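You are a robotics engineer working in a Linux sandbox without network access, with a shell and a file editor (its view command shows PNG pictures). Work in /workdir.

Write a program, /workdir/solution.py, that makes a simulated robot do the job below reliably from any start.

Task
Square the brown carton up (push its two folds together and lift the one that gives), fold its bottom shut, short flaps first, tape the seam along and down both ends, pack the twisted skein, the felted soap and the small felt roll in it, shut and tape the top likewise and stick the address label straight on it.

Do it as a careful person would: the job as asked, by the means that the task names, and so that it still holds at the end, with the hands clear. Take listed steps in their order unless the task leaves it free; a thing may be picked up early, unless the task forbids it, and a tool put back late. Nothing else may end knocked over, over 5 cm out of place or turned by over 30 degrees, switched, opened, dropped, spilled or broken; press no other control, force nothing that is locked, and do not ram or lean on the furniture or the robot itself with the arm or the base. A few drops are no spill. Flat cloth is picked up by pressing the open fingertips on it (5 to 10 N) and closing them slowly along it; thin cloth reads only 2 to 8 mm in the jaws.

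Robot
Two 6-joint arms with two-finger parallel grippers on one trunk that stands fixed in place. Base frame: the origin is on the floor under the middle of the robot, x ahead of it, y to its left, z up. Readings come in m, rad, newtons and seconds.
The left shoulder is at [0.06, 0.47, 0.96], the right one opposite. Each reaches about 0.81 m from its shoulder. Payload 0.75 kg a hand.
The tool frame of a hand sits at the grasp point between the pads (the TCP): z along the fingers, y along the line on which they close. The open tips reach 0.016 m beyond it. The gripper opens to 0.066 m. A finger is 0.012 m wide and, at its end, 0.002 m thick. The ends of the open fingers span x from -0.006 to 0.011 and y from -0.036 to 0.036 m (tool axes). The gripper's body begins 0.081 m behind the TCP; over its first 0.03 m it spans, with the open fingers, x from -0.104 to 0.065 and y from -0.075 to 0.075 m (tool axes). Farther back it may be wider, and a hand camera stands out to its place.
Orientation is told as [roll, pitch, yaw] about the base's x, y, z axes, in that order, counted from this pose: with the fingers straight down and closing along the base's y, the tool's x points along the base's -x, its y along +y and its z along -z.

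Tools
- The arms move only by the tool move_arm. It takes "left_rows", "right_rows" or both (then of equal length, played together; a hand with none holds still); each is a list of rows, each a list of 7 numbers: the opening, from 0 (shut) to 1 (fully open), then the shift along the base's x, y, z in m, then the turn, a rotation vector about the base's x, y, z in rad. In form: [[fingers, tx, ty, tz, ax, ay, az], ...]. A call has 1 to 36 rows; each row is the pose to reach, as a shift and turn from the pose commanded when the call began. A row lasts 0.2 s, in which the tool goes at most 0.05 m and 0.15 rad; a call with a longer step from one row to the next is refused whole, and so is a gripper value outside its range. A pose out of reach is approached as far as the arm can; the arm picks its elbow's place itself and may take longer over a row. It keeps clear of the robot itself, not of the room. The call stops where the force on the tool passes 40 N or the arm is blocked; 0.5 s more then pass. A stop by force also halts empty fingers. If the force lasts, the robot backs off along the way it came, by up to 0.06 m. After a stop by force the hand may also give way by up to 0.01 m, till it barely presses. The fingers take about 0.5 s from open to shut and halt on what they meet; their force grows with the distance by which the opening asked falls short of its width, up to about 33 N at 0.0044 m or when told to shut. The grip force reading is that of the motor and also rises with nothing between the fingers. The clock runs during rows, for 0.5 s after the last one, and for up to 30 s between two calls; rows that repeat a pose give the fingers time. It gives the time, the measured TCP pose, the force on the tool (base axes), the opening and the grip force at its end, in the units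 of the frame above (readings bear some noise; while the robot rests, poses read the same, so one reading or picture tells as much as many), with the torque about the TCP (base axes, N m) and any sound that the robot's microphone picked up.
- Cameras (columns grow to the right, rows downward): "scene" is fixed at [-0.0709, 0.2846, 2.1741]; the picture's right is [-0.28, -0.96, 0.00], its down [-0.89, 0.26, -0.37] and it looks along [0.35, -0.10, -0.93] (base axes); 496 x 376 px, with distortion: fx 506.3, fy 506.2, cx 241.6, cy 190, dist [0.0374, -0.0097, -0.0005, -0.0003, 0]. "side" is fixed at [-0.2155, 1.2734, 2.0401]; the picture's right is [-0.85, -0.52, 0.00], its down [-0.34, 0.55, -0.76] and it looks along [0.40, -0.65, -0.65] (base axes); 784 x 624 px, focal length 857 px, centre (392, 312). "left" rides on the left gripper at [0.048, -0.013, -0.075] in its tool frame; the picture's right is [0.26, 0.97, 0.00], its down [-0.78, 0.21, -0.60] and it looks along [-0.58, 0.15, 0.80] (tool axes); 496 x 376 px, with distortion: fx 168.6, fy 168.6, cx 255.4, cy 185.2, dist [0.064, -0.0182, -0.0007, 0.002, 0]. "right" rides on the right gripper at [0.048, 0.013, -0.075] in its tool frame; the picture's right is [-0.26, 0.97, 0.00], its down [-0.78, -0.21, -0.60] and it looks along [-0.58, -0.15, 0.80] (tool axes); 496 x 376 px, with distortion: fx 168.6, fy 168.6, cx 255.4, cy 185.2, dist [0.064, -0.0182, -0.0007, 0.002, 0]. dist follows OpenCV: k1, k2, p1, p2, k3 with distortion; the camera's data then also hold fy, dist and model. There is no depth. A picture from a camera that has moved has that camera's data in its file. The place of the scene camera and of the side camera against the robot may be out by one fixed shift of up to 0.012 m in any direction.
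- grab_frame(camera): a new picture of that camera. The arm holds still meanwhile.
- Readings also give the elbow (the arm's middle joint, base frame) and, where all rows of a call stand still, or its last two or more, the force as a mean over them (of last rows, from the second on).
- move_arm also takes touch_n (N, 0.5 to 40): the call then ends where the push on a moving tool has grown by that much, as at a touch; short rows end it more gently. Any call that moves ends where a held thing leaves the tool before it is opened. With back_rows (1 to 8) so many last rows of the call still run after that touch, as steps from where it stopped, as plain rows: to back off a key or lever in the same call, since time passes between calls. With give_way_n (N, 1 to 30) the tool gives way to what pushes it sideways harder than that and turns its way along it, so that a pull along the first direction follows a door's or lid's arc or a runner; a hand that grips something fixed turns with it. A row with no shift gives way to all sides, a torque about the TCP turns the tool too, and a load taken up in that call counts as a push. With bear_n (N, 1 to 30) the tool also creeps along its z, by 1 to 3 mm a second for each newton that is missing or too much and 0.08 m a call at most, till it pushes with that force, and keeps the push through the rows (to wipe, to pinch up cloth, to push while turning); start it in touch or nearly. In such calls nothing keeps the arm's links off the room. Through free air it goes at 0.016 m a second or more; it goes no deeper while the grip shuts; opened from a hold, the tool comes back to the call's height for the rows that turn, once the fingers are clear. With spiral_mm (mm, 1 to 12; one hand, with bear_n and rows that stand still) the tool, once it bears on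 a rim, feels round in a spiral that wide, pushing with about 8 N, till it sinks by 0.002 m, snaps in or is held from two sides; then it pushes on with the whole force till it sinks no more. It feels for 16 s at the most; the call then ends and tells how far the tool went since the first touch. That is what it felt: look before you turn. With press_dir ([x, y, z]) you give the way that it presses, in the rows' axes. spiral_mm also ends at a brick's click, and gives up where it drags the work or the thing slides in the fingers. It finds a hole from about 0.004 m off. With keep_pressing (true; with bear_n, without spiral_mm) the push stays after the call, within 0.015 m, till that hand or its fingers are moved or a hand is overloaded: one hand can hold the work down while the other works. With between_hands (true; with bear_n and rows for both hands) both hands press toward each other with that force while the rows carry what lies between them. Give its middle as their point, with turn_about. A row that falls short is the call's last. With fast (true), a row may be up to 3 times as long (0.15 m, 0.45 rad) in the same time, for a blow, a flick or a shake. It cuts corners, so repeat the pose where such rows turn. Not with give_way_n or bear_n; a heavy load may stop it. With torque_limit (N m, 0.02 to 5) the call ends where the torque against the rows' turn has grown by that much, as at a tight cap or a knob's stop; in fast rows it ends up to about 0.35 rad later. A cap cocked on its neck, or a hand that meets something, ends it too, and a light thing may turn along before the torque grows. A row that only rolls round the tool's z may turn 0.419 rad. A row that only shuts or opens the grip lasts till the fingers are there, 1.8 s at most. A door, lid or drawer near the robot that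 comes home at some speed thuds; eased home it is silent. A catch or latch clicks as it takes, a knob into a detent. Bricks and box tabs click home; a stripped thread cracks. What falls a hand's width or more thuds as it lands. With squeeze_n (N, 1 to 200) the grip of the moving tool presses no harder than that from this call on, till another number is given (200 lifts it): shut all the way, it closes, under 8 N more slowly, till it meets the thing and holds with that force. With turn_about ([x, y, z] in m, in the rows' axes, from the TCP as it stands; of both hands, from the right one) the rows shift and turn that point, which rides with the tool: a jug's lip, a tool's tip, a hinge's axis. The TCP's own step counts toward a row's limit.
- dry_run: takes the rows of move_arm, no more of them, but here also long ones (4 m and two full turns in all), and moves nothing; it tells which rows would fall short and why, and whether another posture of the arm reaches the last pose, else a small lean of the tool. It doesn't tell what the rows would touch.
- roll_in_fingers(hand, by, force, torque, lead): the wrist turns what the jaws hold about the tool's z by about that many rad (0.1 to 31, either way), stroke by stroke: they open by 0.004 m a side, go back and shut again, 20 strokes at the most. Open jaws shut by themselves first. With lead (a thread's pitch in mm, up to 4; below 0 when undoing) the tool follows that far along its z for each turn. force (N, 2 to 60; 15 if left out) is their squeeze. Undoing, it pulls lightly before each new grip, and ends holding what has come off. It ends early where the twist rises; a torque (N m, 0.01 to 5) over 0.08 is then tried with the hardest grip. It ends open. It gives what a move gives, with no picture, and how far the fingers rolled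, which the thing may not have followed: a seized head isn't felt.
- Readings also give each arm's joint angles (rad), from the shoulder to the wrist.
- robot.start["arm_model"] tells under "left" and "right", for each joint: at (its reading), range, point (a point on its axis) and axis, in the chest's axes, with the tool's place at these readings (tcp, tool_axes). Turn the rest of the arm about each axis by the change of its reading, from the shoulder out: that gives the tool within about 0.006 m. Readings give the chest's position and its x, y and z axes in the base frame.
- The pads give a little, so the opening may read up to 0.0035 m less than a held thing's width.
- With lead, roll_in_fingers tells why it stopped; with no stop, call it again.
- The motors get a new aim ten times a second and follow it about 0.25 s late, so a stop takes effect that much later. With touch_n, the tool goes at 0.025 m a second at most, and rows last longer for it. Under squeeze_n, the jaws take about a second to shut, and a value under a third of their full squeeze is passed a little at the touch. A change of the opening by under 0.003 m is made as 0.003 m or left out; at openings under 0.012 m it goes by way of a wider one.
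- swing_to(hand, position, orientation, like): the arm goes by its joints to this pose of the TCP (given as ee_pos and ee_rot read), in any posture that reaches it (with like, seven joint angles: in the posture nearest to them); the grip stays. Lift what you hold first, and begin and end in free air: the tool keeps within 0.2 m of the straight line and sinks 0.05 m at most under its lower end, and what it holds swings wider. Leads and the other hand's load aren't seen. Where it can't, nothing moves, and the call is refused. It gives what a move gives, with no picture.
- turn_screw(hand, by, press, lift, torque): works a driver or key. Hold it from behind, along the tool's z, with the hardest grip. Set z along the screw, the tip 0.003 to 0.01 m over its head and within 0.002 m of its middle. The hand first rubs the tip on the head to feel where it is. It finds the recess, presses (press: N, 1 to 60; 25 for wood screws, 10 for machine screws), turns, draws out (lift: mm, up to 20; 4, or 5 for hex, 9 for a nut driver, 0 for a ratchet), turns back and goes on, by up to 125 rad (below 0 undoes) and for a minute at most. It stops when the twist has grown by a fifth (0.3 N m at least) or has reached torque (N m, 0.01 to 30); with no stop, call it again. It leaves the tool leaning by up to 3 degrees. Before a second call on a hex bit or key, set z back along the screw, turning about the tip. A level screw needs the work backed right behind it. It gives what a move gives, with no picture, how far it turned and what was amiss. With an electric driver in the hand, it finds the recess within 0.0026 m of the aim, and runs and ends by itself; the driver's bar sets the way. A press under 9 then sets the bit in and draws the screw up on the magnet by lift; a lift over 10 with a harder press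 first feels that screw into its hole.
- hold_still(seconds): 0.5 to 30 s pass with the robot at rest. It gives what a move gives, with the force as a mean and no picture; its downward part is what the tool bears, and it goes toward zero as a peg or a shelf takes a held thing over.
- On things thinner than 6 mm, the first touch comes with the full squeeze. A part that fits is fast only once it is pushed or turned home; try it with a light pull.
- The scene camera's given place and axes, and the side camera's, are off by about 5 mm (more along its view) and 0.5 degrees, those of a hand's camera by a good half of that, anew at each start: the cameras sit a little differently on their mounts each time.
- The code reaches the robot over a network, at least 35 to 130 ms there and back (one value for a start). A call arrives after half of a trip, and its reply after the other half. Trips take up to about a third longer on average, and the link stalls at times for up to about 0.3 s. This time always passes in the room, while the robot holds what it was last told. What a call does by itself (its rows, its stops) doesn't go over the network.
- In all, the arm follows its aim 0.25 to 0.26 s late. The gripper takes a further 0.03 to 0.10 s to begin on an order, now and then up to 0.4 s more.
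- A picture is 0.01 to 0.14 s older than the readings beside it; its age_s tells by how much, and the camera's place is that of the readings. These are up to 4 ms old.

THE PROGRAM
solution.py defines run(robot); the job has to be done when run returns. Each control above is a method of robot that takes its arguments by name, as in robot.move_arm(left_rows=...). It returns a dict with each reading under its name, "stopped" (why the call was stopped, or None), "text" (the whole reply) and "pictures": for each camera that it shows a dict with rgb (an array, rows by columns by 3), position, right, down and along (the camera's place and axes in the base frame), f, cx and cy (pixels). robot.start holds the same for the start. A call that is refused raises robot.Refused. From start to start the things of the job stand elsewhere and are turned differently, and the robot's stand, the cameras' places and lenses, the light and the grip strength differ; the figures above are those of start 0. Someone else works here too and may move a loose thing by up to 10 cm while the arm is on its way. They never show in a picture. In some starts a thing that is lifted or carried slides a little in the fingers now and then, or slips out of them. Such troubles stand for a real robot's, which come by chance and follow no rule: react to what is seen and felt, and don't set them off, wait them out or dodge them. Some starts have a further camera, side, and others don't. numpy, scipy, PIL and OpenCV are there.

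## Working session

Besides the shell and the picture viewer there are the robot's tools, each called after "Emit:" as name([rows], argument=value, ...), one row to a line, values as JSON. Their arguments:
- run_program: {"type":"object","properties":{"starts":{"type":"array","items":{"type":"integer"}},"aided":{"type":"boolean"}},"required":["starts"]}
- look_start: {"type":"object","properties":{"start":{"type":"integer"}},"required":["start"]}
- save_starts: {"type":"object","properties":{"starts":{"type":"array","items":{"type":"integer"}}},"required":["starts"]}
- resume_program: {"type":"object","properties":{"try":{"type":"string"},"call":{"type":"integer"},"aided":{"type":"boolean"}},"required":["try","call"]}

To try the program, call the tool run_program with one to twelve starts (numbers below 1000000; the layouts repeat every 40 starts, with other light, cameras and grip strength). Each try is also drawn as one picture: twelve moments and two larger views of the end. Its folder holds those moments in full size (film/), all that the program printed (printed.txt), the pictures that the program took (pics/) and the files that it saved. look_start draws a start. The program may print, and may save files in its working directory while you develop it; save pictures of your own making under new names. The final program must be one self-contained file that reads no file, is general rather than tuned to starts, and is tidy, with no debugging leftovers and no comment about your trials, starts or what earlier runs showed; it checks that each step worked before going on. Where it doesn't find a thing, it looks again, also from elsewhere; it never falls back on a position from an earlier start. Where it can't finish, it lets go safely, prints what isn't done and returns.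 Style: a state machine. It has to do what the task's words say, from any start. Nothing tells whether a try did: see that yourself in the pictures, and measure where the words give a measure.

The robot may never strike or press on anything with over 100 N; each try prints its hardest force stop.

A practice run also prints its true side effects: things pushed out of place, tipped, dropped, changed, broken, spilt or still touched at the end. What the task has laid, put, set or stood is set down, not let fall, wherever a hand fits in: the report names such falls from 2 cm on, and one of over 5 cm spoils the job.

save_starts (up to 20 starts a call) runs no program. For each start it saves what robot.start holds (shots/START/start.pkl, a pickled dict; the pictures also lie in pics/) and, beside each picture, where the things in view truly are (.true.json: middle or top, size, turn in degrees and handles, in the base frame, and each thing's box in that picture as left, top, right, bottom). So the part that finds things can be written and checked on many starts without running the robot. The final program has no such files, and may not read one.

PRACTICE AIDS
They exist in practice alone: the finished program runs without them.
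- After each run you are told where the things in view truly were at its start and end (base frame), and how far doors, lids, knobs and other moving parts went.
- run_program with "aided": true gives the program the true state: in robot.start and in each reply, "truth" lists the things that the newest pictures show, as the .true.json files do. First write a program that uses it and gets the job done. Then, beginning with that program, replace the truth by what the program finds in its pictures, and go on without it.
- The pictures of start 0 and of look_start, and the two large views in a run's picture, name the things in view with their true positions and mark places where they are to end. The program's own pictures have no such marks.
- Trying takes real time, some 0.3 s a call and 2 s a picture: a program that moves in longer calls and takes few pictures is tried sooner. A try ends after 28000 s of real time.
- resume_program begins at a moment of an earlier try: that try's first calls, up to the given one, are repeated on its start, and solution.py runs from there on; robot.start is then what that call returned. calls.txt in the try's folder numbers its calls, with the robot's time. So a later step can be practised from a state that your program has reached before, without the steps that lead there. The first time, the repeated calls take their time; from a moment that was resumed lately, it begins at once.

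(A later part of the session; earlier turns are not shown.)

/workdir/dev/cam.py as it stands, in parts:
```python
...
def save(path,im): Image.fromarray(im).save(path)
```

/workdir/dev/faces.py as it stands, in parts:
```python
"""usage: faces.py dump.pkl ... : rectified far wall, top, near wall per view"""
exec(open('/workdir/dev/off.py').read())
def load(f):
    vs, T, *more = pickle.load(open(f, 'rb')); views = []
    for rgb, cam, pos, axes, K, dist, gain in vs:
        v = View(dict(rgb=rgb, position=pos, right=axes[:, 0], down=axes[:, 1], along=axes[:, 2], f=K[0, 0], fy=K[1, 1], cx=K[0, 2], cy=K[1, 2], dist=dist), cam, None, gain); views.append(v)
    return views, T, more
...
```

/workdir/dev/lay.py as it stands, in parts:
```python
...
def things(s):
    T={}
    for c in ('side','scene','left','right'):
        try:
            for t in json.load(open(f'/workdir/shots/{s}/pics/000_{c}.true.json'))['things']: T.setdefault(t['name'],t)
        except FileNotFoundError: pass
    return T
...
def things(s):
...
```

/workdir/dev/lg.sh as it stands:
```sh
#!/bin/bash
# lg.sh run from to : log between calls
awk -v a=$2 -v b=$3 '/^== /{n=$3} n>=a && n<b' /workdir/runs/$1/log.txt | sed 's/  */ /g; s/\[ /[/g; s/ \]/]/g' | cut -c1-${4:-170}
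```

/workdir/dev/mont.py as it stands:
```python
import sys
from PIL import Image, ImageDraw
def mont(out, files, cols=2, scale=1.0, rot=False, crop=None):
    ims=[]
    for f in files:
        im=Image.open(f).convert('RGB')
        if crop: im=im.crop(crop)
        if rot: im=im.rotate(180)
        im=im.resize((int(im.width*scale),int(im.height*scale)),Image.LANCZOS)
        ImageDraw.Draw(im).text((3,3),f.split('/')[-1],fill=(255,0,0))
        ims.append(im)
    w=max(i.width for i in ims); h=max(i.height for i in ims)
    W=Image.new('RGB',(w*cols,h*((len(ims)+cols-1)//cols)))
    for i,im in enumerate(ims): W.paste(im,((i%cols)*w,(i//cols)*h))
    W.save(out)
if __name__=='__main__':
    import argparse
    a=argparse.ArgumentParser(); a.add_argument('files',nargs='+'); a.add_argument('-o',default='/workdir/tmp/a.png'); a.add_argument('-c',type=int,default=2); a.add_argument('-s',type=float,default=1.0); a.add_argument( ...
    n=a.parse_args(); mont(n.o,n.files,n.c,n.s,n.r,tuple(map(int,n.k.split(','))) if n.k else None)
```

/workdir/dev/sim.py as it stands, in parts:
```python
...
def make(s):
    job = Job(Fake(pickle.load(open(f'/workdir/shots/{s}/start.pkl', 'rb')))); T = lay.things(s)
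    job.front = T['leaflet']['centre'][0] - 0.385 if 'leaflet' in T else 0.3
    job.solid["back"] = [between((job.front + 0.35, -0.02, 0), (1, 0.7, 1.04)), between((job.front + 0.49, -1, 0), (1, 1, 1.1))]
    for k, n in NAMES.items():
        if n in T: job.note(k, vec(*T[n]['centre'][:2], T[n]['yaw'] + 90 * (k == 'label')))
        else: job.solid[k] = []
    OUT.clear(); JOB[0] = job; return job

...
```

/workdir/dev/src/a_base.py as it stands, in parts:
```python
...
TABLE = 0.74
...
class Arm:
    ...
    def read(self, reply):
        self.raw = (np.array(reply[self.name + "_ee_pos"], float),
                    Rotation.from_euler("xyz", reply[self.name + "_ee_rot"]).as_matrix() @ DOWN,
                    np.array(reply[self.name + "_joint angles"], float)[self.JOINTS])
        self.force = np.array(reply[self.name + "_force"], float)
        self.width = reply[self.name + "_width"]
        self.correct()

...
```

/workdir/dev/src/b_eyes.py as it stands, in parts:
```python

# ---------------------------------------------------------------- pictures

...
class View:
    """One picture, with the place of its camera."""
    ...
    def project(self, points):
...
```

Emit:
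run_program(starts=[48,13,15,16,17,19], aided=true)

```text
start 48: the program ran to its end; ended at 893 s after 519 calls; force stops 0; side effects: none; picture: runs/117_start48/film.png
truly, at the start (base frame, m): brown carton middle [0.46, 0.125, 0.742], turned -87.0 degrees; twisted skein middle [0.377, 0.327, 0.758], turned 96.0 degrees; brown carton inside top [0.415, 0.122, 0.813], turned -87.0 degrees; felted soap middle [0.474, 0.333, 0.756], turned -94.0 degrees; small felt roll middle [0.497, 0.465, 0.759], turned -143.0 degrees; address label middle [0.563, -0.436, 0.815], turned -72.0 degrees; brown carton back bottom flap middle [0.382, -0.02, 0.751], turned to 0.0 degrees (shut 90.0, open 0.0); brown carton back wall middle [0.468, -0.015, 0.751], turned to 178.0 degrees (shut 90.0, open 0.0); brown carton front bottom flap middle [0.374, 0.12, 0.742], turned to 0.0 degrees (shut 90.0, open 0.0); brown carton left bottom flap middle [0.375, 0.155, 0.748], turned to 0.0 degrees (shut 90.0, open 0.0); brown carton back top flap middle [0.554, -0.01, 0.751], turned to 0.0 degrees (shut 90.0, open 0.0); brown carton left wall middle [0.458, 0.16, 0.748], turned to 2.0 degrees (shut 90.0, open 0.0); brown carton front top flap middle [0.546, 0.13, 0.742], turned to 0.0 degrees (shut 90.0, open 0.0); brown carton left top flap middle [0.54, 0.165, 0.748], turned to 0.0 degrees (shut 90.0, open 0.0); teal tape gun middle [0.514, -0.268, 0.769], turned 3.0 degrees; leaflet middle [0.718, 0.324, 0.887], turned -89.0 degrees
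truly, at the end (base frame, m): brown carton middle [0.388, -0.056, 0.792], turned 151.0 degrees; twisted skein middle [0.38, -0.022, 0.766], turned 153.0 degrees; brown carton inside top [0.423, 0.007, 0.748], turned 151.0 degrees; felted soap middle [0.42, 0.047, 0.762], turned -32.0 degrees; small felt roll middle [0.389, 0.015, 0.785], turned -27.0 degrees; address label middle [0.403, -0.006, 0.845], turned 62.0 degrees; brown carton front top flap middle [0.406, -0.025, 0.843], turned to 90.3 degrees (shut 90.0, open 0.0); brown carton right top flap middle [0.359, 0.044, 0.839], turned to 90.0 degrees (shut 90.0, open 0.0); brown carton back top flap middle [0.435, 0.042, 0.843], turned to 90.3 degrees (shut 90.0, open 0.0); brown carton left top flap middle [0.482, -0.027, 0.839], turned to 90.0 degrees (shut 90.0, open 0.0); brown carton right wall middle [0.327, 0.06, 0.792], turned to 87.2 degrees (shut 90.0, open 0.0); brown carton back wall middle [0.452, 0.073, 0.792], turned to 92.8 degrees (shut 90.0, open 0.0); brown carton left wall middle [0.514, -0.043, 0.792], turned to 87.2 degrees (shut 90.0, open 0.0); brown carton front bottom flap middle [0.406, -0.025, 0.742], turned to 90.0 degrees (shut 90.0, open 0.0); teal tape gun middle [0.518, -0.268, 0.769], turned 1.0 degrees; brown carton back bottom flap middle [0.435, 0.042, 0.742], turned to 90.0 degrees (shut 90.0, open 0.0)
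truly, parts that move: brown carton back bottom flap turns from 90 (shut) to 0 (open) degrees: 0 at the start, 0 to 90.3 on the way, 90 at the end; brown carton back wall turns from 90 (shut) to 0 (open) degrees: 178 at the start, 45 to 178 on the way, 92.8 at the end; brown carton front bottom flap turns from 90 (shut) to 0 (open) degrees: 0 at the start, -4.4 to 90.7 on the way, 90 at the end; brown carton left bottom flap turns from 90 (shut) to 0 (open) degrees: 0 at the start, -2 to 104.8 on the way, 89.7 at the end; brown carton back top flap turns from 90 (shut) to 0 (open) degrees: 0 at the start, -35 to 90.3 on the way, 90.3 at the end; brown carton left wall turns from 90 (shut) to 0 (open) degrees: 2 at the start, 2 to 135 on the way, 87.2 at the end; brown carton front top flap turns from 90 (shut) to 0 (open) degrees: 0 at the start, -35.9 to 90.4 on the way, 90.3 at the end; brown carton left top flap turns from 90 (shut) to 0 (open) degrees: 0 at the start, -3 to 157.1 on the way, 90 at the end
  REACH tape:1772 right short 0.009 to [0.19  0.116 1.179] q [ 1.63  0.63  0.58 -0.95  1.41  0.1 ]
  REACH tape:1772 right short 0.013 to [0.193 0.12  1.11 ] q [ 1.62  0.73  0.58 -0.94  1.49  0.21]
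survey@0 make_room@31 inspect_lying@37 make_room@41 square@41 inspect_lying@60 stand_up@64 short@78 crease_far@97 near@110 right@133 left@139 take_gun@146 right_gun@153 tape@158 put_gun@189 check_tape@194 tip_over@202 set_upright@220 spread@234 pick@246 stow@257 pick@269 stow@281 pick@294 stow@304 pick@317 gather@323 short@335 crease_far@360 near@374 right@397 left@403 take_gun@410 right_gun@417 tape@422 put_gun@453 check_tape@458 take_label@469 stick_label@483 press_label@506 -> done

start 13: the program ran to its end; ended at 974 s after 576 calls; force stops 0; side effects: none; picture: runs/117_start13/film.png
truly, at the start (base frame, m): brown carton middle [0.443, 0.173, 0.742], turned -70.0 degrees; twisted skein middle [0.484, 0.596, 0.758], turned 59.0 degrees; brown carton inside top [0.401, 0.158, 0.813], turned -70.0 degrees; felted soap middle [0.47, 0.378, 0.756], turned 27.0 degrees; small felt roll middle [0.594, 0.383, 0.759], turned -94.0 degrees; address label middle [0.596, -0.326, 0.815], turned -115.0 degrees; brown carton back bottom flap middle [0.411, 0.012, 0.751], turned to 0.0 degrees (shut 90.0, open 0.0); brown carton front bottom flap middle [0.362, 0.143, 0.742], turned to 0.0 degrees (shut 90.0, open 0.0); brown carton left bottom flap middle [0.353, 0.177, 0.748], turned to 0.0 degrees (shut 90.0, open 0.0); brown carton back wall middle [0.492, 0.042, 0.751], turned to 178.0 degrees (shut 90.0, open 0.0); brown carton left wall middle [0.431, 0.206, 0.748], turned to 2.0 degrees (shut 90.0, open 0.0); brown carton back top flap middle [0.573, 0.072, 0.751], turned to 0.0 degrees (shut 90.0, open 0.0); brown carton front top flap middle [0.524, 0.203, 0.742], turned to 0.0 degrees (shut 90.0, open 0.0); brown carton left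 top flap middle [0.508, 0.235, 0.748], turned to 0.0 degrees (shut 90.0, open 0.0); teal tape gun middle [0.591, -0.128, 0.769], turned 9.0 degrees; leaflet middle [0.716, 0.388, 0.887], turned -86.0 degrees
truly, at the end (base frame, m): brown carton middle [0.384, -0.019, 0.792], turned 152.0 degrees; twisted skein middle [0.37, 0.016, 0.766], turned 150.0 degrees; brown carton inside top [0.418, 0.044, 0.748], turned 152.0 degrees; felted soap middle [0.41, 0.084, 0.762], turned 151.0 degrees; small felt roll middle [0.387, 0.05, 0.787], turned 152.0 degrees; address label middle [0.406, 0.025, 0.845], turned -119.0 degrees; brown carton front top flap middle [0.401, 0.013, 0.843], turned to 90.3 degrees (shut 90.0, open 0.0); brown carton right top flap middle [0.354, 0.081, 0.839], turned to 90.0 degrees (shut 90.0, open 0.0); brown carton back top flap middle [0.43, 0.079, 0.843], turned to 90.3 degrees (shut 90.0, open 0.0); brown carton left top flap middle [0.478, 0.011, 0.839], turned to 90.0 degrees (shut 90.0, open 0.0); brown carton right wall middle [0.322, 0.097, 0.792], turned to 87.2 degrees (shut 90.0, open 0.0); brown carton back wall middle [0.447, 0.111, 0.792], turned to 92.8 degrees (shut 90.0, open 0.0); brown carton left wall middle [0.51, -0.005, 0.792], turned to 87.2 degrees (shut 90.0, open 0.0); brown carton front bottom flap middle [0.401, 0.013, 0.742], turned to 90.0 degrees (shut 90.0, open 0.0); brown carton back bottom flap middle [0.43, 0.079, 0.742], turned to 90.0 degrees (shut 90.0, open 0.0); brown carton left bottom flap middle [0.478, 0.011, 0.745], turned to 89.7 degrees (shut 90.0, open 0.0)
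truly, parts that move: brown carton back bottom flap turns from 90 (shut) to 0 (open) degrees: 0 at the start, -1.4 to 90.3 on the way, 90 at the end; brown carton front bottom flap turns from 90 (shut) to 0 (open) degrees: 0 at the start, -4.8 to 90.7 on the way, 90 at the end; brown carton left bottom flap turns from 90 (shut) to 0 (open) degrees: 0 at the start, -1.9 to 108.5 on the way, 89.7 at the end; brown carton back wall turns from 90 (shut) to 0 (open) degrees: 178 at the start, 45 to 178 on the way, 92.8 at the end; brown carton left wall turns from 90 (shut) to 0 (open) degrees: 2 at the start, 2 to 135 on the way, 87.2 at the end; brown carton back top flap turns from 90 (shut) to 0 (open) degrees: 0 at the start, -34.7 to 90.4 on the way, 90.3 at the end; brown carton front top flap turns from 90 (shut) to 0 (open) degrees: 0 at the start, -36.2 to 90.4 on the way, 90.3 at the end; brown carton left top flap turns from 90 (shut) to 0 (open) degrees: 0 at the start, -4.6 to 157.3 on the way, 90 at the end
  choose right [0.17, 47.944, 12.0] [ 0.8  1.1  0.6 -0.   1.3  0. ] 3.77
  REACH square:1406 right short 0.009 to [ 0.47  -0.056  0.873] q [ 0.79  1.    0.58 -0.    1.57 -1.06]
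  REACH square:1408 right short 0.015 to [ 0.465 -0.055  0.891] q [ 0.8   0.97  0.58  0.    1.6  -1.05]
  FIT 139 bot 0.406 0.047 -31 sh-3 q0.76 -2,0,-0@92/93 -1,1,-0@-0/-1 -2,2,1@108/108 -2,1,1@74/91
survey@0 make_room@31 inspect_lying@37 make_room@41 square@41 inspect_lying@61 stand_up@65 short@79 crease_far@98 near@110 right@133 left@139 take_gun@146 right_gun@153 tape@158 right_gun@206 tape@209 put_gun@256 check_tape@261 tip_over@269 set_upright@287 spread@301 pick@313 stow@324 pick@337 stow@347 pick@361 stow@370 pick@382 gather@388 short@400 crease_far@425 near@438 right@461 left@467 take_gun@474 right_gun@481 tape@487 put_gun@518 check_tape@523 take_label@534 stick_label@542 press_label@563 -> done

start 15: the program ran to its end; ended at 835 s after 450 calls; force stops 0; side effects: none; picture: runs/117_start15/film.png
truly, at the start (base frame, m): brown carton middle [0.417, -0.014, 0.742], turned -77.0 degrees; twisted skein middle [0.369, 0.144, 0.758], turned -177.0 degrees; brown carton inside top [0.373, -0.024, 0.813], turned -77.0 degrees; felted soap middle [0.397, 0.325, 0.756], turned 8.0 degrees; small felt roll middle [0.281, 0.254, 0.759], turned -122.0 degrees; address label middle [0.38, -0.538, 0.815], turned -120.0 degrees; brown carton back bottom flap middle [0.363, -0.17, 0.751], turned to 0.0 degrees (shut 90.0, open 0.0); brown carton back wall middle [0.448, -0.151, 0.751], turned to 178.0 degrees (shut 90.0, open 0.0); leaflet middle [0.618, 0.208, 0.887], turned -91.0 degrees; brown carton left wall middle [0.409, 0.02, 0.748], turned to 2.0 degrees (shut 90.0, open 0.0); brown carton back top flap middle [0.532, -0.132, 0.751], turned to 0.0 degrees (shut 90.0, open 0.0); brown carton front bottom flap middle [0.332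, -0.033, 0.742], turned to 0.0 degrees (shut 90.0, open 0.0); brown carton left bottom flap middle [0.329, 0.002, 0.748], turned to 0.0 degrees (shut 90.0, open 0.0); brown carton left top flap middle [0.489, 0.038, 0.748], turned to 0.0 degrees (shut 90.0, open 0.0); teal tape gun middle [0.504, -0.354, 0.769], turned -6.0 degrees; brown carton front top flap middle [0.501, 0.005, 0.742], turned to 0.0 degrees (shut 90.0, open 0.0)
truly, at the end (base frame, m): brown carton middle [0.383, -0.041, 0.792], turned -156.0 degrees; twisted skein middle [0.373, 0.135, 0.758], turned -155.0 degrees; brown carton inside top [0.354, 0.024, 0.748], turned -156.0 degrees; felted soap middle [0.397, 0.325, 0.756], turned 8.0 degrees; small felt roll middle [0.281, 0.254, 0.759], turned -122.0 degrees; address label middle [0.38, -0.538, 0.815], turned -120.0 degrees; brown carton back top flap middle [0.312, 0.106, 0.872], turned to -34.8 degrees (shut 90.0, open 0.0); brown carton front top flap middle [0.392, -0.06, 0.872], turned to -35.2 degrees (shut 90.0, open 0.0); brown carton right top flap middle [0.255, -0.02, 0.875], turned to 0.9 degrees (shut 90.0, open 0.0); brown carton left top flap middle [0.45, 0.067, 0.875], turned to -1.5 degrees (shut 90.0, open 0.0); brown carton back wall middle [0.32, 0.088, 0.792], turned to 92.4 degrees (shut 90.0, open 0.0); brown carton right wall middle [0.254, -0.02, 0.792], turned to 87.6 degrees (shut 90.0, open 0.0); brown carton left wall middle [0.449, 0.067, 0.792], turned to 87.6 degrees (shut 90.0, open 0.0); brown carton right bottom flap middle [0.286, -0.004, 0.746], turned to 89.9 degrees (shut 90.0, open 0.0); brown carton back bottom flap middle [0.334, 0.055, 0.742], turned to 90.2 degrees (shut 90.0, open 0.0); brown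 carton front bottom flap middle [0.369, -0.009, 0.742], turned to 90.2 degrees (shut 90.0, open 0.0)
truly, parts that move: brown carton back bottom flap turns from 90 (shut) to 0 (open) degrees: 0 at the start, -1.5 to 90.3 on the way, 90.2 at the end; brown carton back wall turns from 90 (shut) to 0 (open) degrees: 178 at the start, 45 to 178 on the way, 92.4 at the end; brown carton left wall turns from 90 (shut) to 0 (open) degrees: 2 at the start, 2 to 135 on the way, 87.6 at the end; brown carton back top flap turns from 90 (shut) to 0 (open) degrees: 0 at the start, -38.7 to 2.1 on the way, -34.8 at the end; brown carton front bottom flap turns from 90 (shut) to 0 (open) degrees: 0 at the start, -4.4 to 90.4 on the way, 90.2 at the end; brown carton left bottom flap turns from 90 (shut) to 0 (open) degrees: 0 at the start, -1.3 to 104.8 on the way, 89.9 at the end; brown carton left top flap turns from 90 (shut) to 0 (open) degrees: 0 at the start, -4.1 to 0 on the way, -1.5 at the end; brown carton front top flap turns from 90 (shut) to 0 (open) degrees: 0 at the start, -35.8 to 19.3 on the way, -35.2 at the end
  FIT 146 bot 0.351 -0.048 -25 sh0 q0.72 -7,-1,1@81/91 -9,1,-0@-1/-1 -8,1,1@106/104 -5,-1,1@92/90
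  REACH tape:1772 right short 0.015 to [0.117 0.056 1.178] q [ 1.77  0.58  0.58 -0.93  1.74  0.1 ]
  FIT 234 on  0.354 0.005 -1 sh2 q0.84 -10,4,1@3/-0 -9,0,-3@2/1 ? -11,1,4@5/5
pick: the skein is not to be seen
  REACH let_go:1451 left short 0.032 to [0.309 0.06  1.003] q [ 1.1   0.79  0.58 -0.21  2.13  2.59]
pick: the skein is not to be seen
pick: the skein is not to be seen
pick: the skein is not to be seen
pick: the skein is not to be seen
pick: the skein is not to be seen
pick: the skein is not to be seen
survey@0 make_room@31 inspect_lying@35 make_room@39 inspect_lying@45 make_room@49 square@49 inspect_lying@68 stand_up@72 short@86 crease_far@105 near@117 right@140 left@149 take_gun@156 right_gun@163 tape@166 put_gun@199 check_tape@204 tip_over@212 set_upright@234 spread@248 pick@260 recover@275 inspect@283 pick@287 recover@301 inspect@308 pick@312 recover@331 inspect@338 pick@342 recover@357 inspect@363 pick@367 recover@383 inspect@392 pick@396 recover@412 inspect@420 pick@424 recover@440 inspect@446 pick@450 -> pick

start 16: the program ran to its end; ended at 804 s after 462 calls; force stops 6, the hardest at 52 N; side effects: none; picture: runs/117_start16/film.png
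truly, at the start (base frame, m): brown carton middle [0.415, 0.01, 0.742], turned -90.0 degrees; twisted skein middle [0.344, 0.363, 0.758], turned 5.0 degrees; brown carton inside top [0.37, 0.01, 0.813], turned -90.0 degrees; felted soap middle [0.417, 0.185, 0.756], turned -167.0 degrees; small felt roll middle [0.482, 0.31, 0.759], turned 83.0 degrees; address label middle [0.445, -0.51, 0.815], turned -90.0 degrees; leaflet middle [0.634, 0.22, 0.887], turned -90.0 degrees; brown carton back bottom flap middle [0.329, -0.13, 0.751], turned to 0.0 degrees (shut 90.0, open 0.0); brown carton back wall middle [0.415, -0.13, 0.751], turned to 178.0 degrees (shut 90.0, open 0.0); bobbin winder plug middle [0.752, 0.26, 0.995], turned 90.0 degrees; brown carton front bottom flap middle [0.329, 0.01, 0.742], turned to 0.0 degrees (shut 90.0, open 0.0); brown carton left bottom flap middle [0.333, 0.045, 0.748], turned to 0.0 degrees (shut 90.0, open 0.0); brown carton back top flap middle [0.501, -0.13, 0.751], turned to 0.0 degrees (shut 90.0, open 0.0); brown carton left wall middle [0.415, 0.045, 0.748], turned to 2.0 degrees (shut 90.0, open 0.0); brown carton front top flap middle [0.501, 0.01, 0.742], turned to 0.0 degrees (shut 90.0, open 0.0); brown carton left top flap middle [0.497, 0.045, 0.748], turned to 0.0 degrees (shut 90.0, open 0.0)
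truly, at the end (base frame, m): brown carton middle [0.424, 0.008, 0.792], turned -170.0 degrees; twisted skein middle [0.38, 0.125, 0.766], turned -170.0 degrees; brown carton inside top [0.411, 0.078, 0.748], turned -170.0 degrees; small felt roll middle [0.482, 0.31, 0.759], turned 83.0 degrees; address label middle [0.445, -0.51, 0.815], turned -90.0 degrees; brown carton back top flap middle [0.389, 0.167, 0.873], turned to -33.3 degrees (shut 90.0, open 0.0); brown carton left top flap middle [0.511, 0.097, 0.875], turned to 3.0 degrees (shut 90.0, open 0.0); brown carton right top flap middle [0.303, 0.059, 0.875], turned to 0.7 degrees (shut 90.0, open 0.0); brown carton front top flap middle [0.428, -0.013, 0.872], turned to -35.6 degrees (shut 90.0, open 0.0); brown carton back wall middle [0.392, 0.148, 0.792], turned to 92.7 degrees (shut 90.0, open 0.0); brown carton left wall middle [0.513, 0.097, 0.792], turned to 87.3 degrees (shut 90.0, open 0.0); brown carton right wall middle [0.303, 0.059, 0.792], turned to 87.3 degrees (shut 90.0, open 0.0); brown carton back bottom flap middle [0.398, 0.113, 0.742], turned to 90.2 degrees (shut 90.0, open 0.0); brown carton front bottom flap middle [0.418, 0.043, 0.742], turned to 90.2 degrees (shut 90.0, open 0.0); brown carton left bottom flap middle [0.478, 0.089, 0.746], turned to 89.9 degrees (shut 90.0, open 0.0); brown carton right bottom flap middle [0.338, 0.067, 0.746], turned to 89.9 degrees (shut 90.0, open 0.0)
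truly, parts that move: brown carton back bottom flap turns from 90 (shut) to 0 (open) degrees: 0 at the start, 0 to 90.3 on the way, 90.2 at the end; brown carton back wall turns from 90 (shut) to 0 (open) degrees: 178 at the start, 45 to 178 on the way, 92.7 at the end; brown carton front bottom flap turns from 90 (shut) to 0 (open) degrees: 0 at the start, -4.3 to 90.6 on the way, 90.2 at the end; brown carton left bottom flap turns from 90 (shut) to 0 (open) degrees: 0 at the start, -1.9 to 107 on the way, 89.9 at the end; brown carton back top flap turns from 90 (shut) to 0 (open) degrees: 0 at the start, -41.1 to 3.1 on the way, -33.3 at the end; brown carton left wall turns from 90 (shut) to 0 (open) degrees: 2 at the start, 2 to 135 on the way, 87.3 at the end; brown carton front top flap turns from 90 (shut) to 0 (open) degrees: 0 at the start, -36.1 to 19.2 on the way, -35.6 at the end; brown carton left top flap turns from 90 (shut) to 0 (open) degrees: 0 at the start, -2.7 to 17.6 on the way, 3 at the end
  STOP 47 in row 1 (left hand): the force on the tool passed its limit at 52 N (the readings
square: stopped in row 1 (left hand): the force on the tool passed its limit at 52 N (the readings are from after the stop); the commanded pose is now the measured one
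  STOP 61 in row 4 (left hand): the force on the tool passed its limit at 40 N (the readings
square: stopped in row 4 (left hand): the force on the tool passed its limit at 40 N (the readings are from after the stop); the commanded pose is now the measured one
  FIT 191 bot 0.351 0.006 -26 sh0 q0.70 4,-3,-0@92/91 2,-0,-0@2/1 5,-1,-0@105/104 6,-3,1@69/90
tape: right hand out of reach, approached as far as the arm can: row 1 (row 1: the arm can't take that pose from this posture; short by 0.005 m and 0.035 rad)
  OFF 228 free_hands:1171 right q [ 0.86 -0.01  1.88  1.42  0.11 -1.93] aim [ 0.87 -0.01  1.86  1.03  0.11 -1.54]
  FIT 247 bot 0.352 0.013 -25 sh-7 q0.78 8,-3,-0@90/90 15,-3,-0@90/90 9,3,-0@90/90 2,4,-0@86/90
  REACH tape:1772 right short 0.016 to [0.13  0.106 1.174] q [ 1.73  0.6   0.58 -0.9   1.5   0.13]
pick: stopped in row 1 (left hand): the force on the tool passed its limit at 43 N (the readings are from after the stop); the commanded pose is now the measured one
pick: stopped in row 1 (left hand): the force on the tool passed its limit at 44 N (the readings are from after the stop); the commanded pose is now the measured one
pick: stopped in row 1 (left hand): the force on the tool passed its limit at 43 N (the readings are from after the stop); the commanded pose is now the measured one
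pick: stopped in row 1 (left hand): the force on the tool passed its limit at 43 N (the readings are from after the stop); the commanded pose is now the measured one
pick: the soap is not to be seen
survey@0 make_room@31 inspect_lying@37 make_room@41 square@41 recover@47 inspect_lying@52 make_room@56 square@56 recover@61 inspect_lying@67 make_room@71 square@71 inspect_lying@88 make_room@92 square@92 inspect_lying@111 stand_up@115 short@129 crease_far@148 near@162 right@185 left@194 take_gun@201 right_gun@208 tape@213 recover@226 inspect@236 left@240 take_gun@247 right_gun@254 tape@259 put_gun@292 check_tape@297 tip_over@305 set_upright@327 spread@341 pick@353 stow@362 pick@375 recover@385 inspect@391 pick@395 recover@402 inspect@409 pick@413 recover@420 inspect@426 pick@430 recover@437 inspect@443 pick@447 recover@462 -> recover

start 17: the program ran to its end; ended at 926 s after 511 calls; force stops 0; side effects: none; picture: runs/117_start17/film.png
truly, at the start (base frame, m): brown carton middle [0.385, 0.048, 0.742], turned -78.0 degrees; twisted skein middle [0.339, 0.263, 0.758], turned -110.0 degrees; brown carton inside top [0.341, 0.039, 0.813], turned -78.0 degrees; felted soap middle [0.451, 0.317, 0.756], turned 96.0 degrees; small felt roll middle [0.52, 0.324, 0.759], turned -91.0 degrees; address label middle [0.587, -0.532, 0.815], turned -105.0 degrees; brown carton back bottom flap middle [0.329, -0.106, 0.751], turned to 0.0 degrees (shut 90.0, open 0.0); brown carton back wall middle [0.413, -0.088, 0.751], turned to 178.0 degrees (shut 90.0, open 0.0); brown carton front bottom flap middle [0.3, 0.031, 0.742], turned to 0.0 degrees (shut 90.0, open 0.0); brown carton back top flap middle [0.498, -0.071, 0.751], turned to 0.0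 degrees (shut 90.0, open 0.0); brown carton left bottom flap middle [0.297, 0.066, 0.748], turned to 0.0 degrees (shut 90.0, open 0.0); brown carton left wall middle [0.378, 0.083, 0.748], turned to 2.0 degrees (shut 90.0, open 0.0); brown carton front top flap middle [0.469, 0.066, 0.742], turned to 0.0 degrees (shut 90.0, open 0.0); leaflet middle [0.662, 0.243, 0.887], turned -96.0 degrees; brown carton left top flap middle [0.458, 0.1, 0.748], turned to 0.0 degrees (shut 90.0, open 0.0); teal tape gun middle [0.494, -0.35, 0.769], turned 14.0 degrees
truly, at the end (base frame, m): brown carton middle [0.35, -0.05, 0.792], turned 154.0 degrees; twisted skein middle [0.334, -0.019, 0.766], turned -26.0 degrees; brown carton inside top [0.381, 0.015, 0.748], turned 154.0 degrees; felted soap middle [0.373, 0.054, 0.762], turned 154.0 degrees; small felt roll middle [0.345, 0.017, 0.781], turned -25.0 degrees; address label middle [0.376, -0.008, 0.846], turned -116.0 degrees; brown carton front top flap middle [0.365, -0.018, 0.843], turned to 90.3 degrees (shut 90.0, open 0.0); brown carton right top flap middle [0.316, 0.047, 0.839], turned to 90.0 degrees (shut 90.0, open 0.0); brown carton back top flap middle [0.394, 0.049, 0.843], turned to 90.3 degrees (shut 90.0, open 0.0); brown carton left top flap middle [0.444, -0.016, 0.839], turned to 90.0 degrees (shut 90.0, open 0.0); brown carton back wall middle [0.409, 0.081, 0.792], turned to 91.4 degrees (shut 90.0, open 0.0); brown carton right wall middle [0.283, 0.062, 0.792], turned to 88.6 degrees (shut 90.0, open 0.0); brown carton left wall middle [0.476, -0.03, 0.792], turned to 88.6 degrees (shut 90.0, open 0.0); brown carton front bottom flap middle [0.365, -0.018, 0.742], turned to 90.0 degrees (shut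 90.0, open 0.0); brown carton back bottom flap middle [0.394, 0.049, 0.742], turned to 90.0 degrees (shut 90.0, open 0.0); brown carton left bottom flap middle [0.444, -0.016, 0.745], turned to 89.7 degrees (shut 90.0, open 0.0)
truly, parts that move: brown carton back bottom flap turns from 90 (shut) to 0 (open) degrees: 0 at the start, -1.3 to 90.3 on the way, 90 at the end; brown carton back wall turns from 90 (shut) to 0 (open) degrees: 178 at the start, 45 to 178 on the way, 91.4 at the end; brown carton front bottom flap turns from 90 (shut) to 0 (open) degrees: 0 at the start, -4.5 to 90.5 on the way, 90 at the end; brown carton back top flap turns from 90 (shut) to 0 (open) degrees: 0 at the start, -34.9 to 90.3 on the way, 90.3 at the end; brown carton left bottom flap turns from 90 (shut) to 0 (open) degrees: 0 at the start, -2.1 to 105.4 on the way, 89.7 at the end; brown carton left wall turns from 90 (shut) to 0 (open) degrees: 2 at the start, 2 to 135 on the way, 88.6 at the end; brown carton front top flap turns from 90 (shut) to 0 (open) degrees: 0 at the start, -37.4 to 90.4 on the way, 90.3 at the end; brown carton left top flap turns from 90 (shut) to 0 (open) degrees: 0 at the start, -1.5 to 154.5 on the way, 90 at the end
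  FIT 129 bot 0.367 0.011 -25 sh-4 q0.67 7,7,-0@95/91 8,6,-0@6/-1 6,6,-0@104/105 4,8,1@64/90
  FIT 132 bot 0.368 0.002 -25 sh-1 q0.69 8,-2,-0@91/91 6,-1,-0@0/-1 8,-2,-0@105/105 8,-2,1@91/90
survey@0 make_room@31 square@31 inspect_lying@50 stand_up@54 short@68 crease_far@87 near@100 right@123 left@132 take_gun@139 right_gun@147 tape@150 put_gun@181 check_tape@187 tip_over@196 set_upright@218 spread@232 pick@244 stow@256 pick@268 stow@277 pick@290 stow@301 pick@313 gather@319 short@331 crease_far@356 near@369 right@392 left@398 take_gun@405 right_gun@413 tape@416 put_gun@447 check_tape@453 take_label@465 stick_label@478 press_label@498 -> done

start 19: the program ran to its end; ended at 943 s after 518 calls; force stops 0; side effects: none; picture: runs/117_start19/film.png
truly, at the start (base frame, m): brown carton middle [0.456, 0.031, 0.742], turned -105.0 degrees; twisted skein middle [0.348, 0.301, 0.758], turned -75.0 degrees; brown carton inside top [0.413, 0.042, 0.813], turned -105.0 degrees; felted soap middle [0.514, 0.214, 0.756], turned -52.0 degrees; small felt roll middle [0.523, 0.4, 0.759], turned 176.0 degrees; address label middle [0.539, -0.529, 0.815], turned -100.0 degrees; brown carton back bottom flap middle [0.337, -0.082, 0.751], turned to 0.0 degrees (shut 90.0, open 0.0); brown carton back wall middle [0.421, -0.104, 0.751], turned to 178.0 degrees (shut 90.0, open 0.0); brown carton back top flap middle [0.504, -0.126, 0.751], turned to 0.0 degrees (shut 90.0, open 0.0); brown carton left bottom flap middle [0.386, 0.086, 0.748], turned to 0.0 degrees (shut 90.0, open 0.0); brown carton front bottom flap middle [0.373, 0.053, 0.742], turned to 0.0 degrees (shut 90.0, open 0.0); brown carton left wall middle [0.465, 0.065, 0.748],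 turned to 2.0 degrees (shut 90.0, open 0.0); teal tape gun middle [0.49, -0.312, 0.769], turned 4.0 degrees; brown carton front top flap middle [0.54, 0.009, 0.742], turned to 0.0 degrees (shut 90.0, open 0.0); brown carton left top flap middle [0.545, 0.044, 0.748], turned to 0.0 degrees (shut 90.0, open 0.0); leaflet middle [0.677, 0.23, 0.887], turned -91.0 degrees
truly, at the end (base frame, m): brown carton middle [0.365, -0.054, 0.792], turned 155.0 degrees; twisted skein middle [0.352, -0.017, 0.766], turned -28.0 degrees; brown carton inside top [0.396, 0.011, 0.748], turned 155.0 degrees; felted soap middle [0.383, 0.048, 0.762], turned -24.0 degrees; small felt roll middle [0.359, 0.018, 0.788], turned 156.0 degrees; address label middle [0.388, -0.007, 0.845], turned -116.0 degrees; brown carton front top flap middle [0.381, -0.022, 0.843], turned to 90.3 degrees (shut 90.0, open 0.0); brown carton right top flap middle [0.33, 0.043, 0.839], turned to 89.9 degrees (shut 90.0, open 0.0); brown carton back top flap middle [0.407, 0.046, 0.843], turned to 90.3 degrees (shut 90.0, open 0.0); brown carton left top flap middle [0.458, -0.019, 0.839], turned to 90.0 degrees (shut 90.0, open 0.0); brown carton back wall middle [0.422, 0.078, 0.792], turned to 91.9 degrees (shut 90.0, open 0.0); brown carton right wall middle [0.297, 0.057, 0.792], turned to 88.1 degrees (shut 90.0, open 0.0); brown carton left wall middle [0.491, -0.033, 0.792], turned to 88.1 degrees (shut 90.0, open 0.0); brown carton front bottom flap middle [0.381, -0.022, 0.742], turned to 90.0 degrees (shut 90.0, open 0.0); brown carton back bottom flap middle [0.407, 0.046, 0.742], turned to 90.0 degrees (shut 90.0, open 0.0); brown carton left bottom flap middle [0.458, -0.019, 0.745], turned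 to 89.7 degrees (shut 90.0, open 0.0)
truly, parts that move: brown carton back bottom flap turns from 90 (shut) to 0 (open) degrees: 0 at the start, -1.1 to 90.3 on the way, 90 at the end; brown carton back wall turns from 90 (shut) to 0 (open) degrees: 178 at the start, 45 to 178 on the way, 91.9 at the end; brown carton back top flap turns from 90 (shut) to 0 (open) degrees: 0 at the start, -35.3 to 90.3 on the way, 90.3 at the end; brown carton left bottom flap turns from 90 (shut) to 0 (open) degrees: 0 at the start, -2.3 to 105.7 on the way, 89.7 at the end; brown carton front bottom flap turns from 90 (shut) to 0 (open) degrees: 0 at the start, -5 to 90.5 on the way, 90 at the end; brown carton left wall turns from 90 (shut) to 0 (open) degrees: 2 at the start, 2 to 135 on the way, 88.1 at the end; brown carton front top flap turns from 90 (shut) to 0 (open) degrees: 0 at the start, -37.4 to 90.4 on the way, 90.3 at the end; brown carton left top flap turns from 90 (shut) to 0 (open) degrees: 0 at the start, -1.9 to 158.2 on the way, 90 at the end
  FIT 139 bot 0.356 0.009 -26 sh-1 q0.70 -6,2,-0@93/91 -6,5,-0@3/-1 -5,6,-0@103/104 -5,3,1@91/90
  FIT 142 bot 0.356 0.008 -26 sh-1 q0.70 -6,2,-0@93/91 -6,3,-0@1/-1 -6,4,-0@103/104 -5,2,1@91/90
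  REACH tape:1772 right short 0.015 to [0.127 0.114 1.178] q [ 1.74  0.62  0.58 -0.96  1.47  0.13]
  REACH tape:1772 right short 0.026 to [0.155 0.108 1.107] q [ 1.68  0.72  0.58 -0.9   1.58  0.18]
survey@0 make_room@31 inspect_lying@37 make_room@41 square@41 inspect_lying@60 stand_up@64 short@78 crease_far@97 near@110 right@133 left@142 take_gun@149 right_gun@156 tape@161 put_gun@194 check_tape@199 tip_over@207 set_upright@229 spread@243 pick@255 stow@264 pick@276 stow@288 pick@301 stow@314 pick@324 gather@330 short@342 crease_far@367 near@380 right@403 left@409 take_gun@416 right_gun@423 tape@426 put_gun@457 check_tape@462 take_label@473 stick_label@484 press_label@505 -> done
```

```bash
cd /workdir; ls runs/117_start15/film runs/117_start16/film | tr '\n' ' '; P=runs/117_start15/pics; Q=runs/117_start16/pics; n(){ ls $1/*_scene.png | awk -F/ -v n=$2 '{split($NF,a,"_"); if (a[1]+0>=n) {print; exit}}'; }; python3 dev/mont.py -s 1.3 -c 3 -k 60,90,400,320 $(n $P 0) $(n $P 232) $(n $P 258) $(n $Q 42) $(n $Q 350) $(n $Q 378); dev/lg.sh 117_start15 260 275 | grep -v "^ fit"; dev/lg.sh 117_start16 41 47| grep -v "^ fit";  dev/lg.sh 117_start16 375 385| grep -v "^ fit"
```

```text
runs/117_start15/film: 00_0s.png 01_98s.png 02_214s.png 03_382s.png 04_490s.png 05_557s.png 06_643s.png 07_680s.png 08_713s.png 09_756s.png 10_803s.png 11_835s.png  runs/117_start16/film: 00_0s.png 01_71s.png 02_134s.png 03_220s.png 04_323s.png 05_413s.png 06_565s.png 07_650s.png 08_722s.png 09_758s.png 10_794s.png 11_804s.png == pick 260
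 [261 487s travel:519] l [0.349 0.003 0.944] e[1 0 2] r0 F[-5 10 -2] w0.0659
 choose left [180.0, 4.0] [0.8 0.4 1.6 0.1 1.2 -2.3] 1.48
 [263 490s travel:519] l [0.361 0.149 0.846] e[1 3 -4] r0 F[7 -7 -2] w0.0599
 spot skein [0.361 0.146 0.066] -0.05 err [-14. 18.] -19
 [267 500s travel:519] l [0.252 0.016 0.973] e[-2 -3 1] r0 F[-3 12 -3] w0.0659
 spot skein [0.099 0.305 -34.32] 0.14 err [-275. 173.] -56
 [270 504s travel:519] l [0.196 0.13 0.97] e[2 -2 -1] r0 F[1 -8 2] w0.0659
 spot skein [0.368 0.134 20.759] 0.19 err [-6. 2.] -1
 [273 509s travel:519] l [0.321 0.057 0.945] e[0 3 2] r0 F[-7 13 -2] w0.0659
 spot skein [0.366 0.134 20.765] 0.21 err [-8. 2.] -1
 TROUBLE the skein is not to be seen
== make_room 41
== square 41
 [42 70s travel:519] l [0.373 0.165 0.83] e[0 0 0] r0 F[-5 4 0] w0.0659 r [0.393 -0.229 0.83] e[0 0 0] r0 F[-5 -2 0] w0.0659
 flat [0.379 0.04 -86.957] 0.86 ([0.376, 0.04, 0.742], -87.0)
 flat [0.378 0.04 -86.993] 0.85 ([0.376, 0.04, 0.742], -87.0)
 [46 72s square:1390] l [0.376 0.164 0.767] e[3 -2 12] r1 F[-6 5 23] w0.0381 r [0.391 -0.23 0.755] e[-1 0 0] r0 F[2 0 3] w0.0
 STOP 47 in row 1 (left hand): the force on the tool passed its limit at 52 N (the readings
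 TROUBLE stopped in row 1 (left hand): the force on the tool passed its limit at 52 N (the readings are from after the stop); the commanded pose is now the measured one
 [47 73s settle:403] l [0.377 0.163 0.767] e[0 0 0] r0 F[-4 2 5] w0.0397
 ^ raised in settle:403
== pick 375
 [376 670s travel:519] l [0.346 0.025 0.939] e[0 -1 -3] r1 F[6 -12 0] w0.0659
 choose left [180.0, 14.0] [0.6 0.6 1.3 0.2 1.4 -2.4] 0.49
 [378 674s travel:519] l [0.424 0.182 0.855] e[0 0 5] r0 F[1 0 3] w0.0659
 spot soap [0.464 0.206 -7.677] 0.78 err [4. -2.] -5
 choose left [180.0, 4.0] [0.6 0.6 1.3 0. 1.3 -2.7] 0.01
 [381 675s travel:519] l [0.464 0.206 0.849] e[-1 0 -1] r0 F[0 1 -3] w0.0659
 spot soap [0.465 0.207 -4.276] 0.77 err [5. -1.] -1
 [384 677s pick:1888] l [0.488 0.21 0.828] e[22 4 38] r6 F[3 5 30] w0.065
 STOP 385 in row 1 (left hand): the force on the tool passed its limit at 43 N (the readings
 TROUBLE stopped in row 1 (left hand): the force on the tool passed its limit at 43 N (the readings are from after the stop); the commanded pose is now the measured one
 [385 678s settle:403] l [0.493 0.211 0.83] e[0 0 0] r0 F[9 -4 5] w0.0659
 ^ raised in settle:403
```

View /workdir/tmp/a.png

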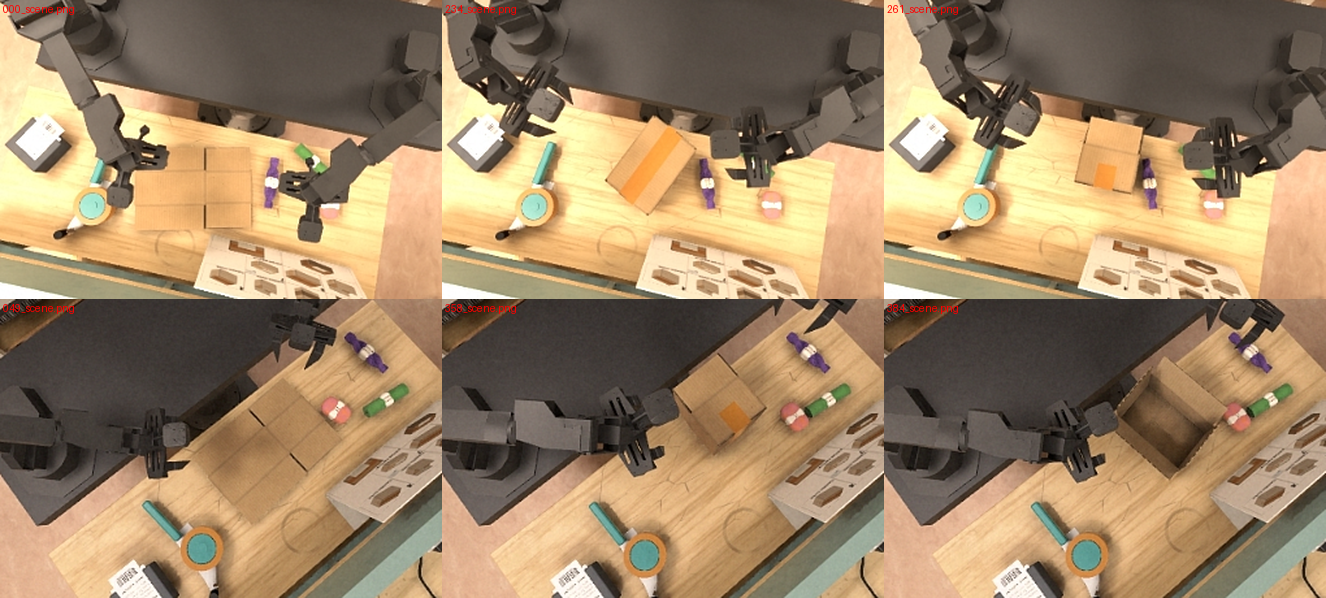

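```bash
cd /workdir; sed -n '/^def table_front/,$p' dev/src/b_eyes.py; sed -n '/^COLOURS/,/^$/p' dev/src/b_eyes.py; sed -n '/    def mask/,/^$/p' dev/src/b_eyes.py;  sed -n '/^def spot/,/^def /p' dev/src/b_eyes.py | head -40; cat > tmp/top.py <<'E'
exec(open('/workdir/dev/off.py').read())
ims=[]; out=[]
for s in range(40):
    T=lay.things(s); ys=sorted(round(T[n]['centre'][1],2) for n in ('twisted skein','small felt roll','felted soap') if n in T)
    out.append((ys[0],s,ys))
out.sort(); print(' '.join(f"{s}:{ys}" for _,s,ys in out[:22]).replace('0.','.').replace(', ',','))
for _,s,ys in out[:12]:
    st=pickle.load(open(f'/workdir/shots/{s}/start.pkl','rb')); v=View(st['pictures']['scene'],'scene')
    xs=np.arange(0.8,0.15,-0.0035); yy=np.arange(0.75,-0.75,-0.0035)
    P=np.stack(np.broadcast_arrays(xs[:,None],yy[None],TABLE),-1); px=v.project(P).astype(np.float32); im=cv2.remap(v.rgb,px[...,0],px[...,1],cv2.INTER_LINEAR)
    for y in (0,0.3,0.5): im[::3,int((0.75-y)/0.0035)]=(255,0,0)
    cv2.putText(im,str(s),(3,14),0,0.5,(255,0,0)); ims.append(im)
Image.fromarray(np.vstack([np.hstack(ims[i:i+3]) for i in range(0,12,3)])).save('tmp/a.png')
E
python3 tmp/top.py
```

```text
def table_front(views):
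    """The x of the table's front edge."""
    xs = np.arange(0.16, 0.45, 0.003)
    points = np.array([[(x, y, TABLE) for y in np.arange(-0.4, 0.5, 0.015)] for x in xs])
    return xs[np.argmax(sum(view.match(view.response(1), points, Y).sum(axis=1) for view in views))]
COLOURS = {"purple": ((240, 0.22, 30), (325, 1, 300)), "pink": ((335, 0.3, 120), (376, 1, 400)),
           "green": ((80, 0.28, 45), (140, 1, 300)), "teal": ((152, 0.34, 55), (200, 1, 300)),
           "white": ((0, 0, 150), (360, 0.17, 600)), "card": ((18, 0.25, 25), (46, 0.85, 260))}
# Parts of things: colour, height, middle, half sizes, corner radius, and half the width of a paper band round it.
PARTS = {"skein": [("purple", 0.018, (0, 0), (0.075, 0.018), 0.016, 0.018)],
         "roll": [("green", 0.019, (0, 0), (0.065, 0.019), 0.004, 0.018)],
         "soap": [("pink", 0.016, (0, 0), (0.041, 0.027), 0.018, 0.012)],
         "gun": [("teal", 0.054, (0.04, 0.0085), (0.037, 0.037), 0.037, 0), ("teal", 0.029, (-0.093, -0.018), (0.06, 0.012), 0.004, 0)],
         "label": [("white", 0.075, (0, 0), (0.057, 0.038), 0, 0)]}

    def mask(self, colour):
        """Which pixels have this colour; dark print counts as part of white paper."""
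        hsv = cv2.cvtColor((cv2.GaussianBlur(self.rgb, (0, 0), 0.6) * self.gain).astype(np.float32), cv2.COLOR_RGB2HSV)
        low, high = COLOURS[colour]
        hsv[..., 0] = (hsv[..., 0] - low[0]) % 360 + low[0]
        mask = ((hsv >= low) & (hsv <= high)).all(axis=2).astype(np.uint8)
        if colour == "white":
            cv2.drawContours(mask, cv2.findContours(mask, cv2.RETR_EXTERNAL, cv2.CHAIN_APPROX_SIMPLE)[0], -1, 1, -1)
        return mask

def spot(name, views, guess, span, base=TABLE):
    """The place (x, y, yaw) of a thing within a span of a guess, by its colours; and how well it shows."""
    parts = PARTS[name]
    radius = max(norm(np.abs(part[2]) + part[3]) for part in parts) + 0.013
    place, yaws = vec(*guess[:2], 0), np.arange(-90, 90, 7.5)
    for cell, span in ((0.005, span), (0.002, 0.016)):
        size, reach = round(radius / cell), round(span / cell)
        steps = cell * np.arange(-size - reach, size + reach + 1)
        grid = np.stack(np.meshgrid(place[0] + steps, place[1] + steps, [base], indexing="ij"), axis=-1)[:, :, 0]
        scores, whole = 0.0, 0.0
        for part in parts:
            shown = np.array([view.shows(part[0], grid + part[1] * Z) for view in views])
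            seen = np.abs(shown).sum(axis=0)
            evidence = ((shown.sum(axis=0) + seen) / (2 * seen + 1e-6) - 0.3 * (seen > 0)).astype(np.float32)
            stencils = [stencil(part, place[2] + yaw, cell, size) for yaw in yaws]
            scores = scores + np.array([cv2.matchTemplate(evidence, s, cv2.TM_CCORR) for s in stencils])
            whole += (stencils[0] * ((stencils[0] > 0) - 0.3)).sum()
        weight = np.maximum(0.0, scores - scores.max() + (1e-6 if cell > 0.002 else 0.04) * whole)
        shifts = steps[size:-size]
        place += [np.sum(weight * axis) / weight.sum() for axis in (shifts[:, None], shifts, yaws[:, None, None])]
        yaws = np.arange(-15, 15.1, 1.5)
    return place, scores.max() / whole


def flat_carton():
15:[.14,.25,.33] 16:[.18,.31,.36] 37:[.19,.32,.36] 19:[.21,.3,.4] 33:[.21,.23,.34] 39:[.24,.32,.44] 10:[.25,.35,.45] 31:[.25,.35,.4] 38:[.25,.26,.39] 7:[.26,.31,.44] 17:[.26,.32,.32] 9:[.27,.39,.39] 28:[.28,.29,.37] 30:[.28,.4,.46] 36:[.28,.41,.47] 3:[.29,.32,.36] 12:[.29,.39,.4] 27:[.29,.39,.41] 1:[.3,.38,.44] 6:[.31,.47,.47] 23:[.31,.37,.4] 20:[.32,.41,.41]
```

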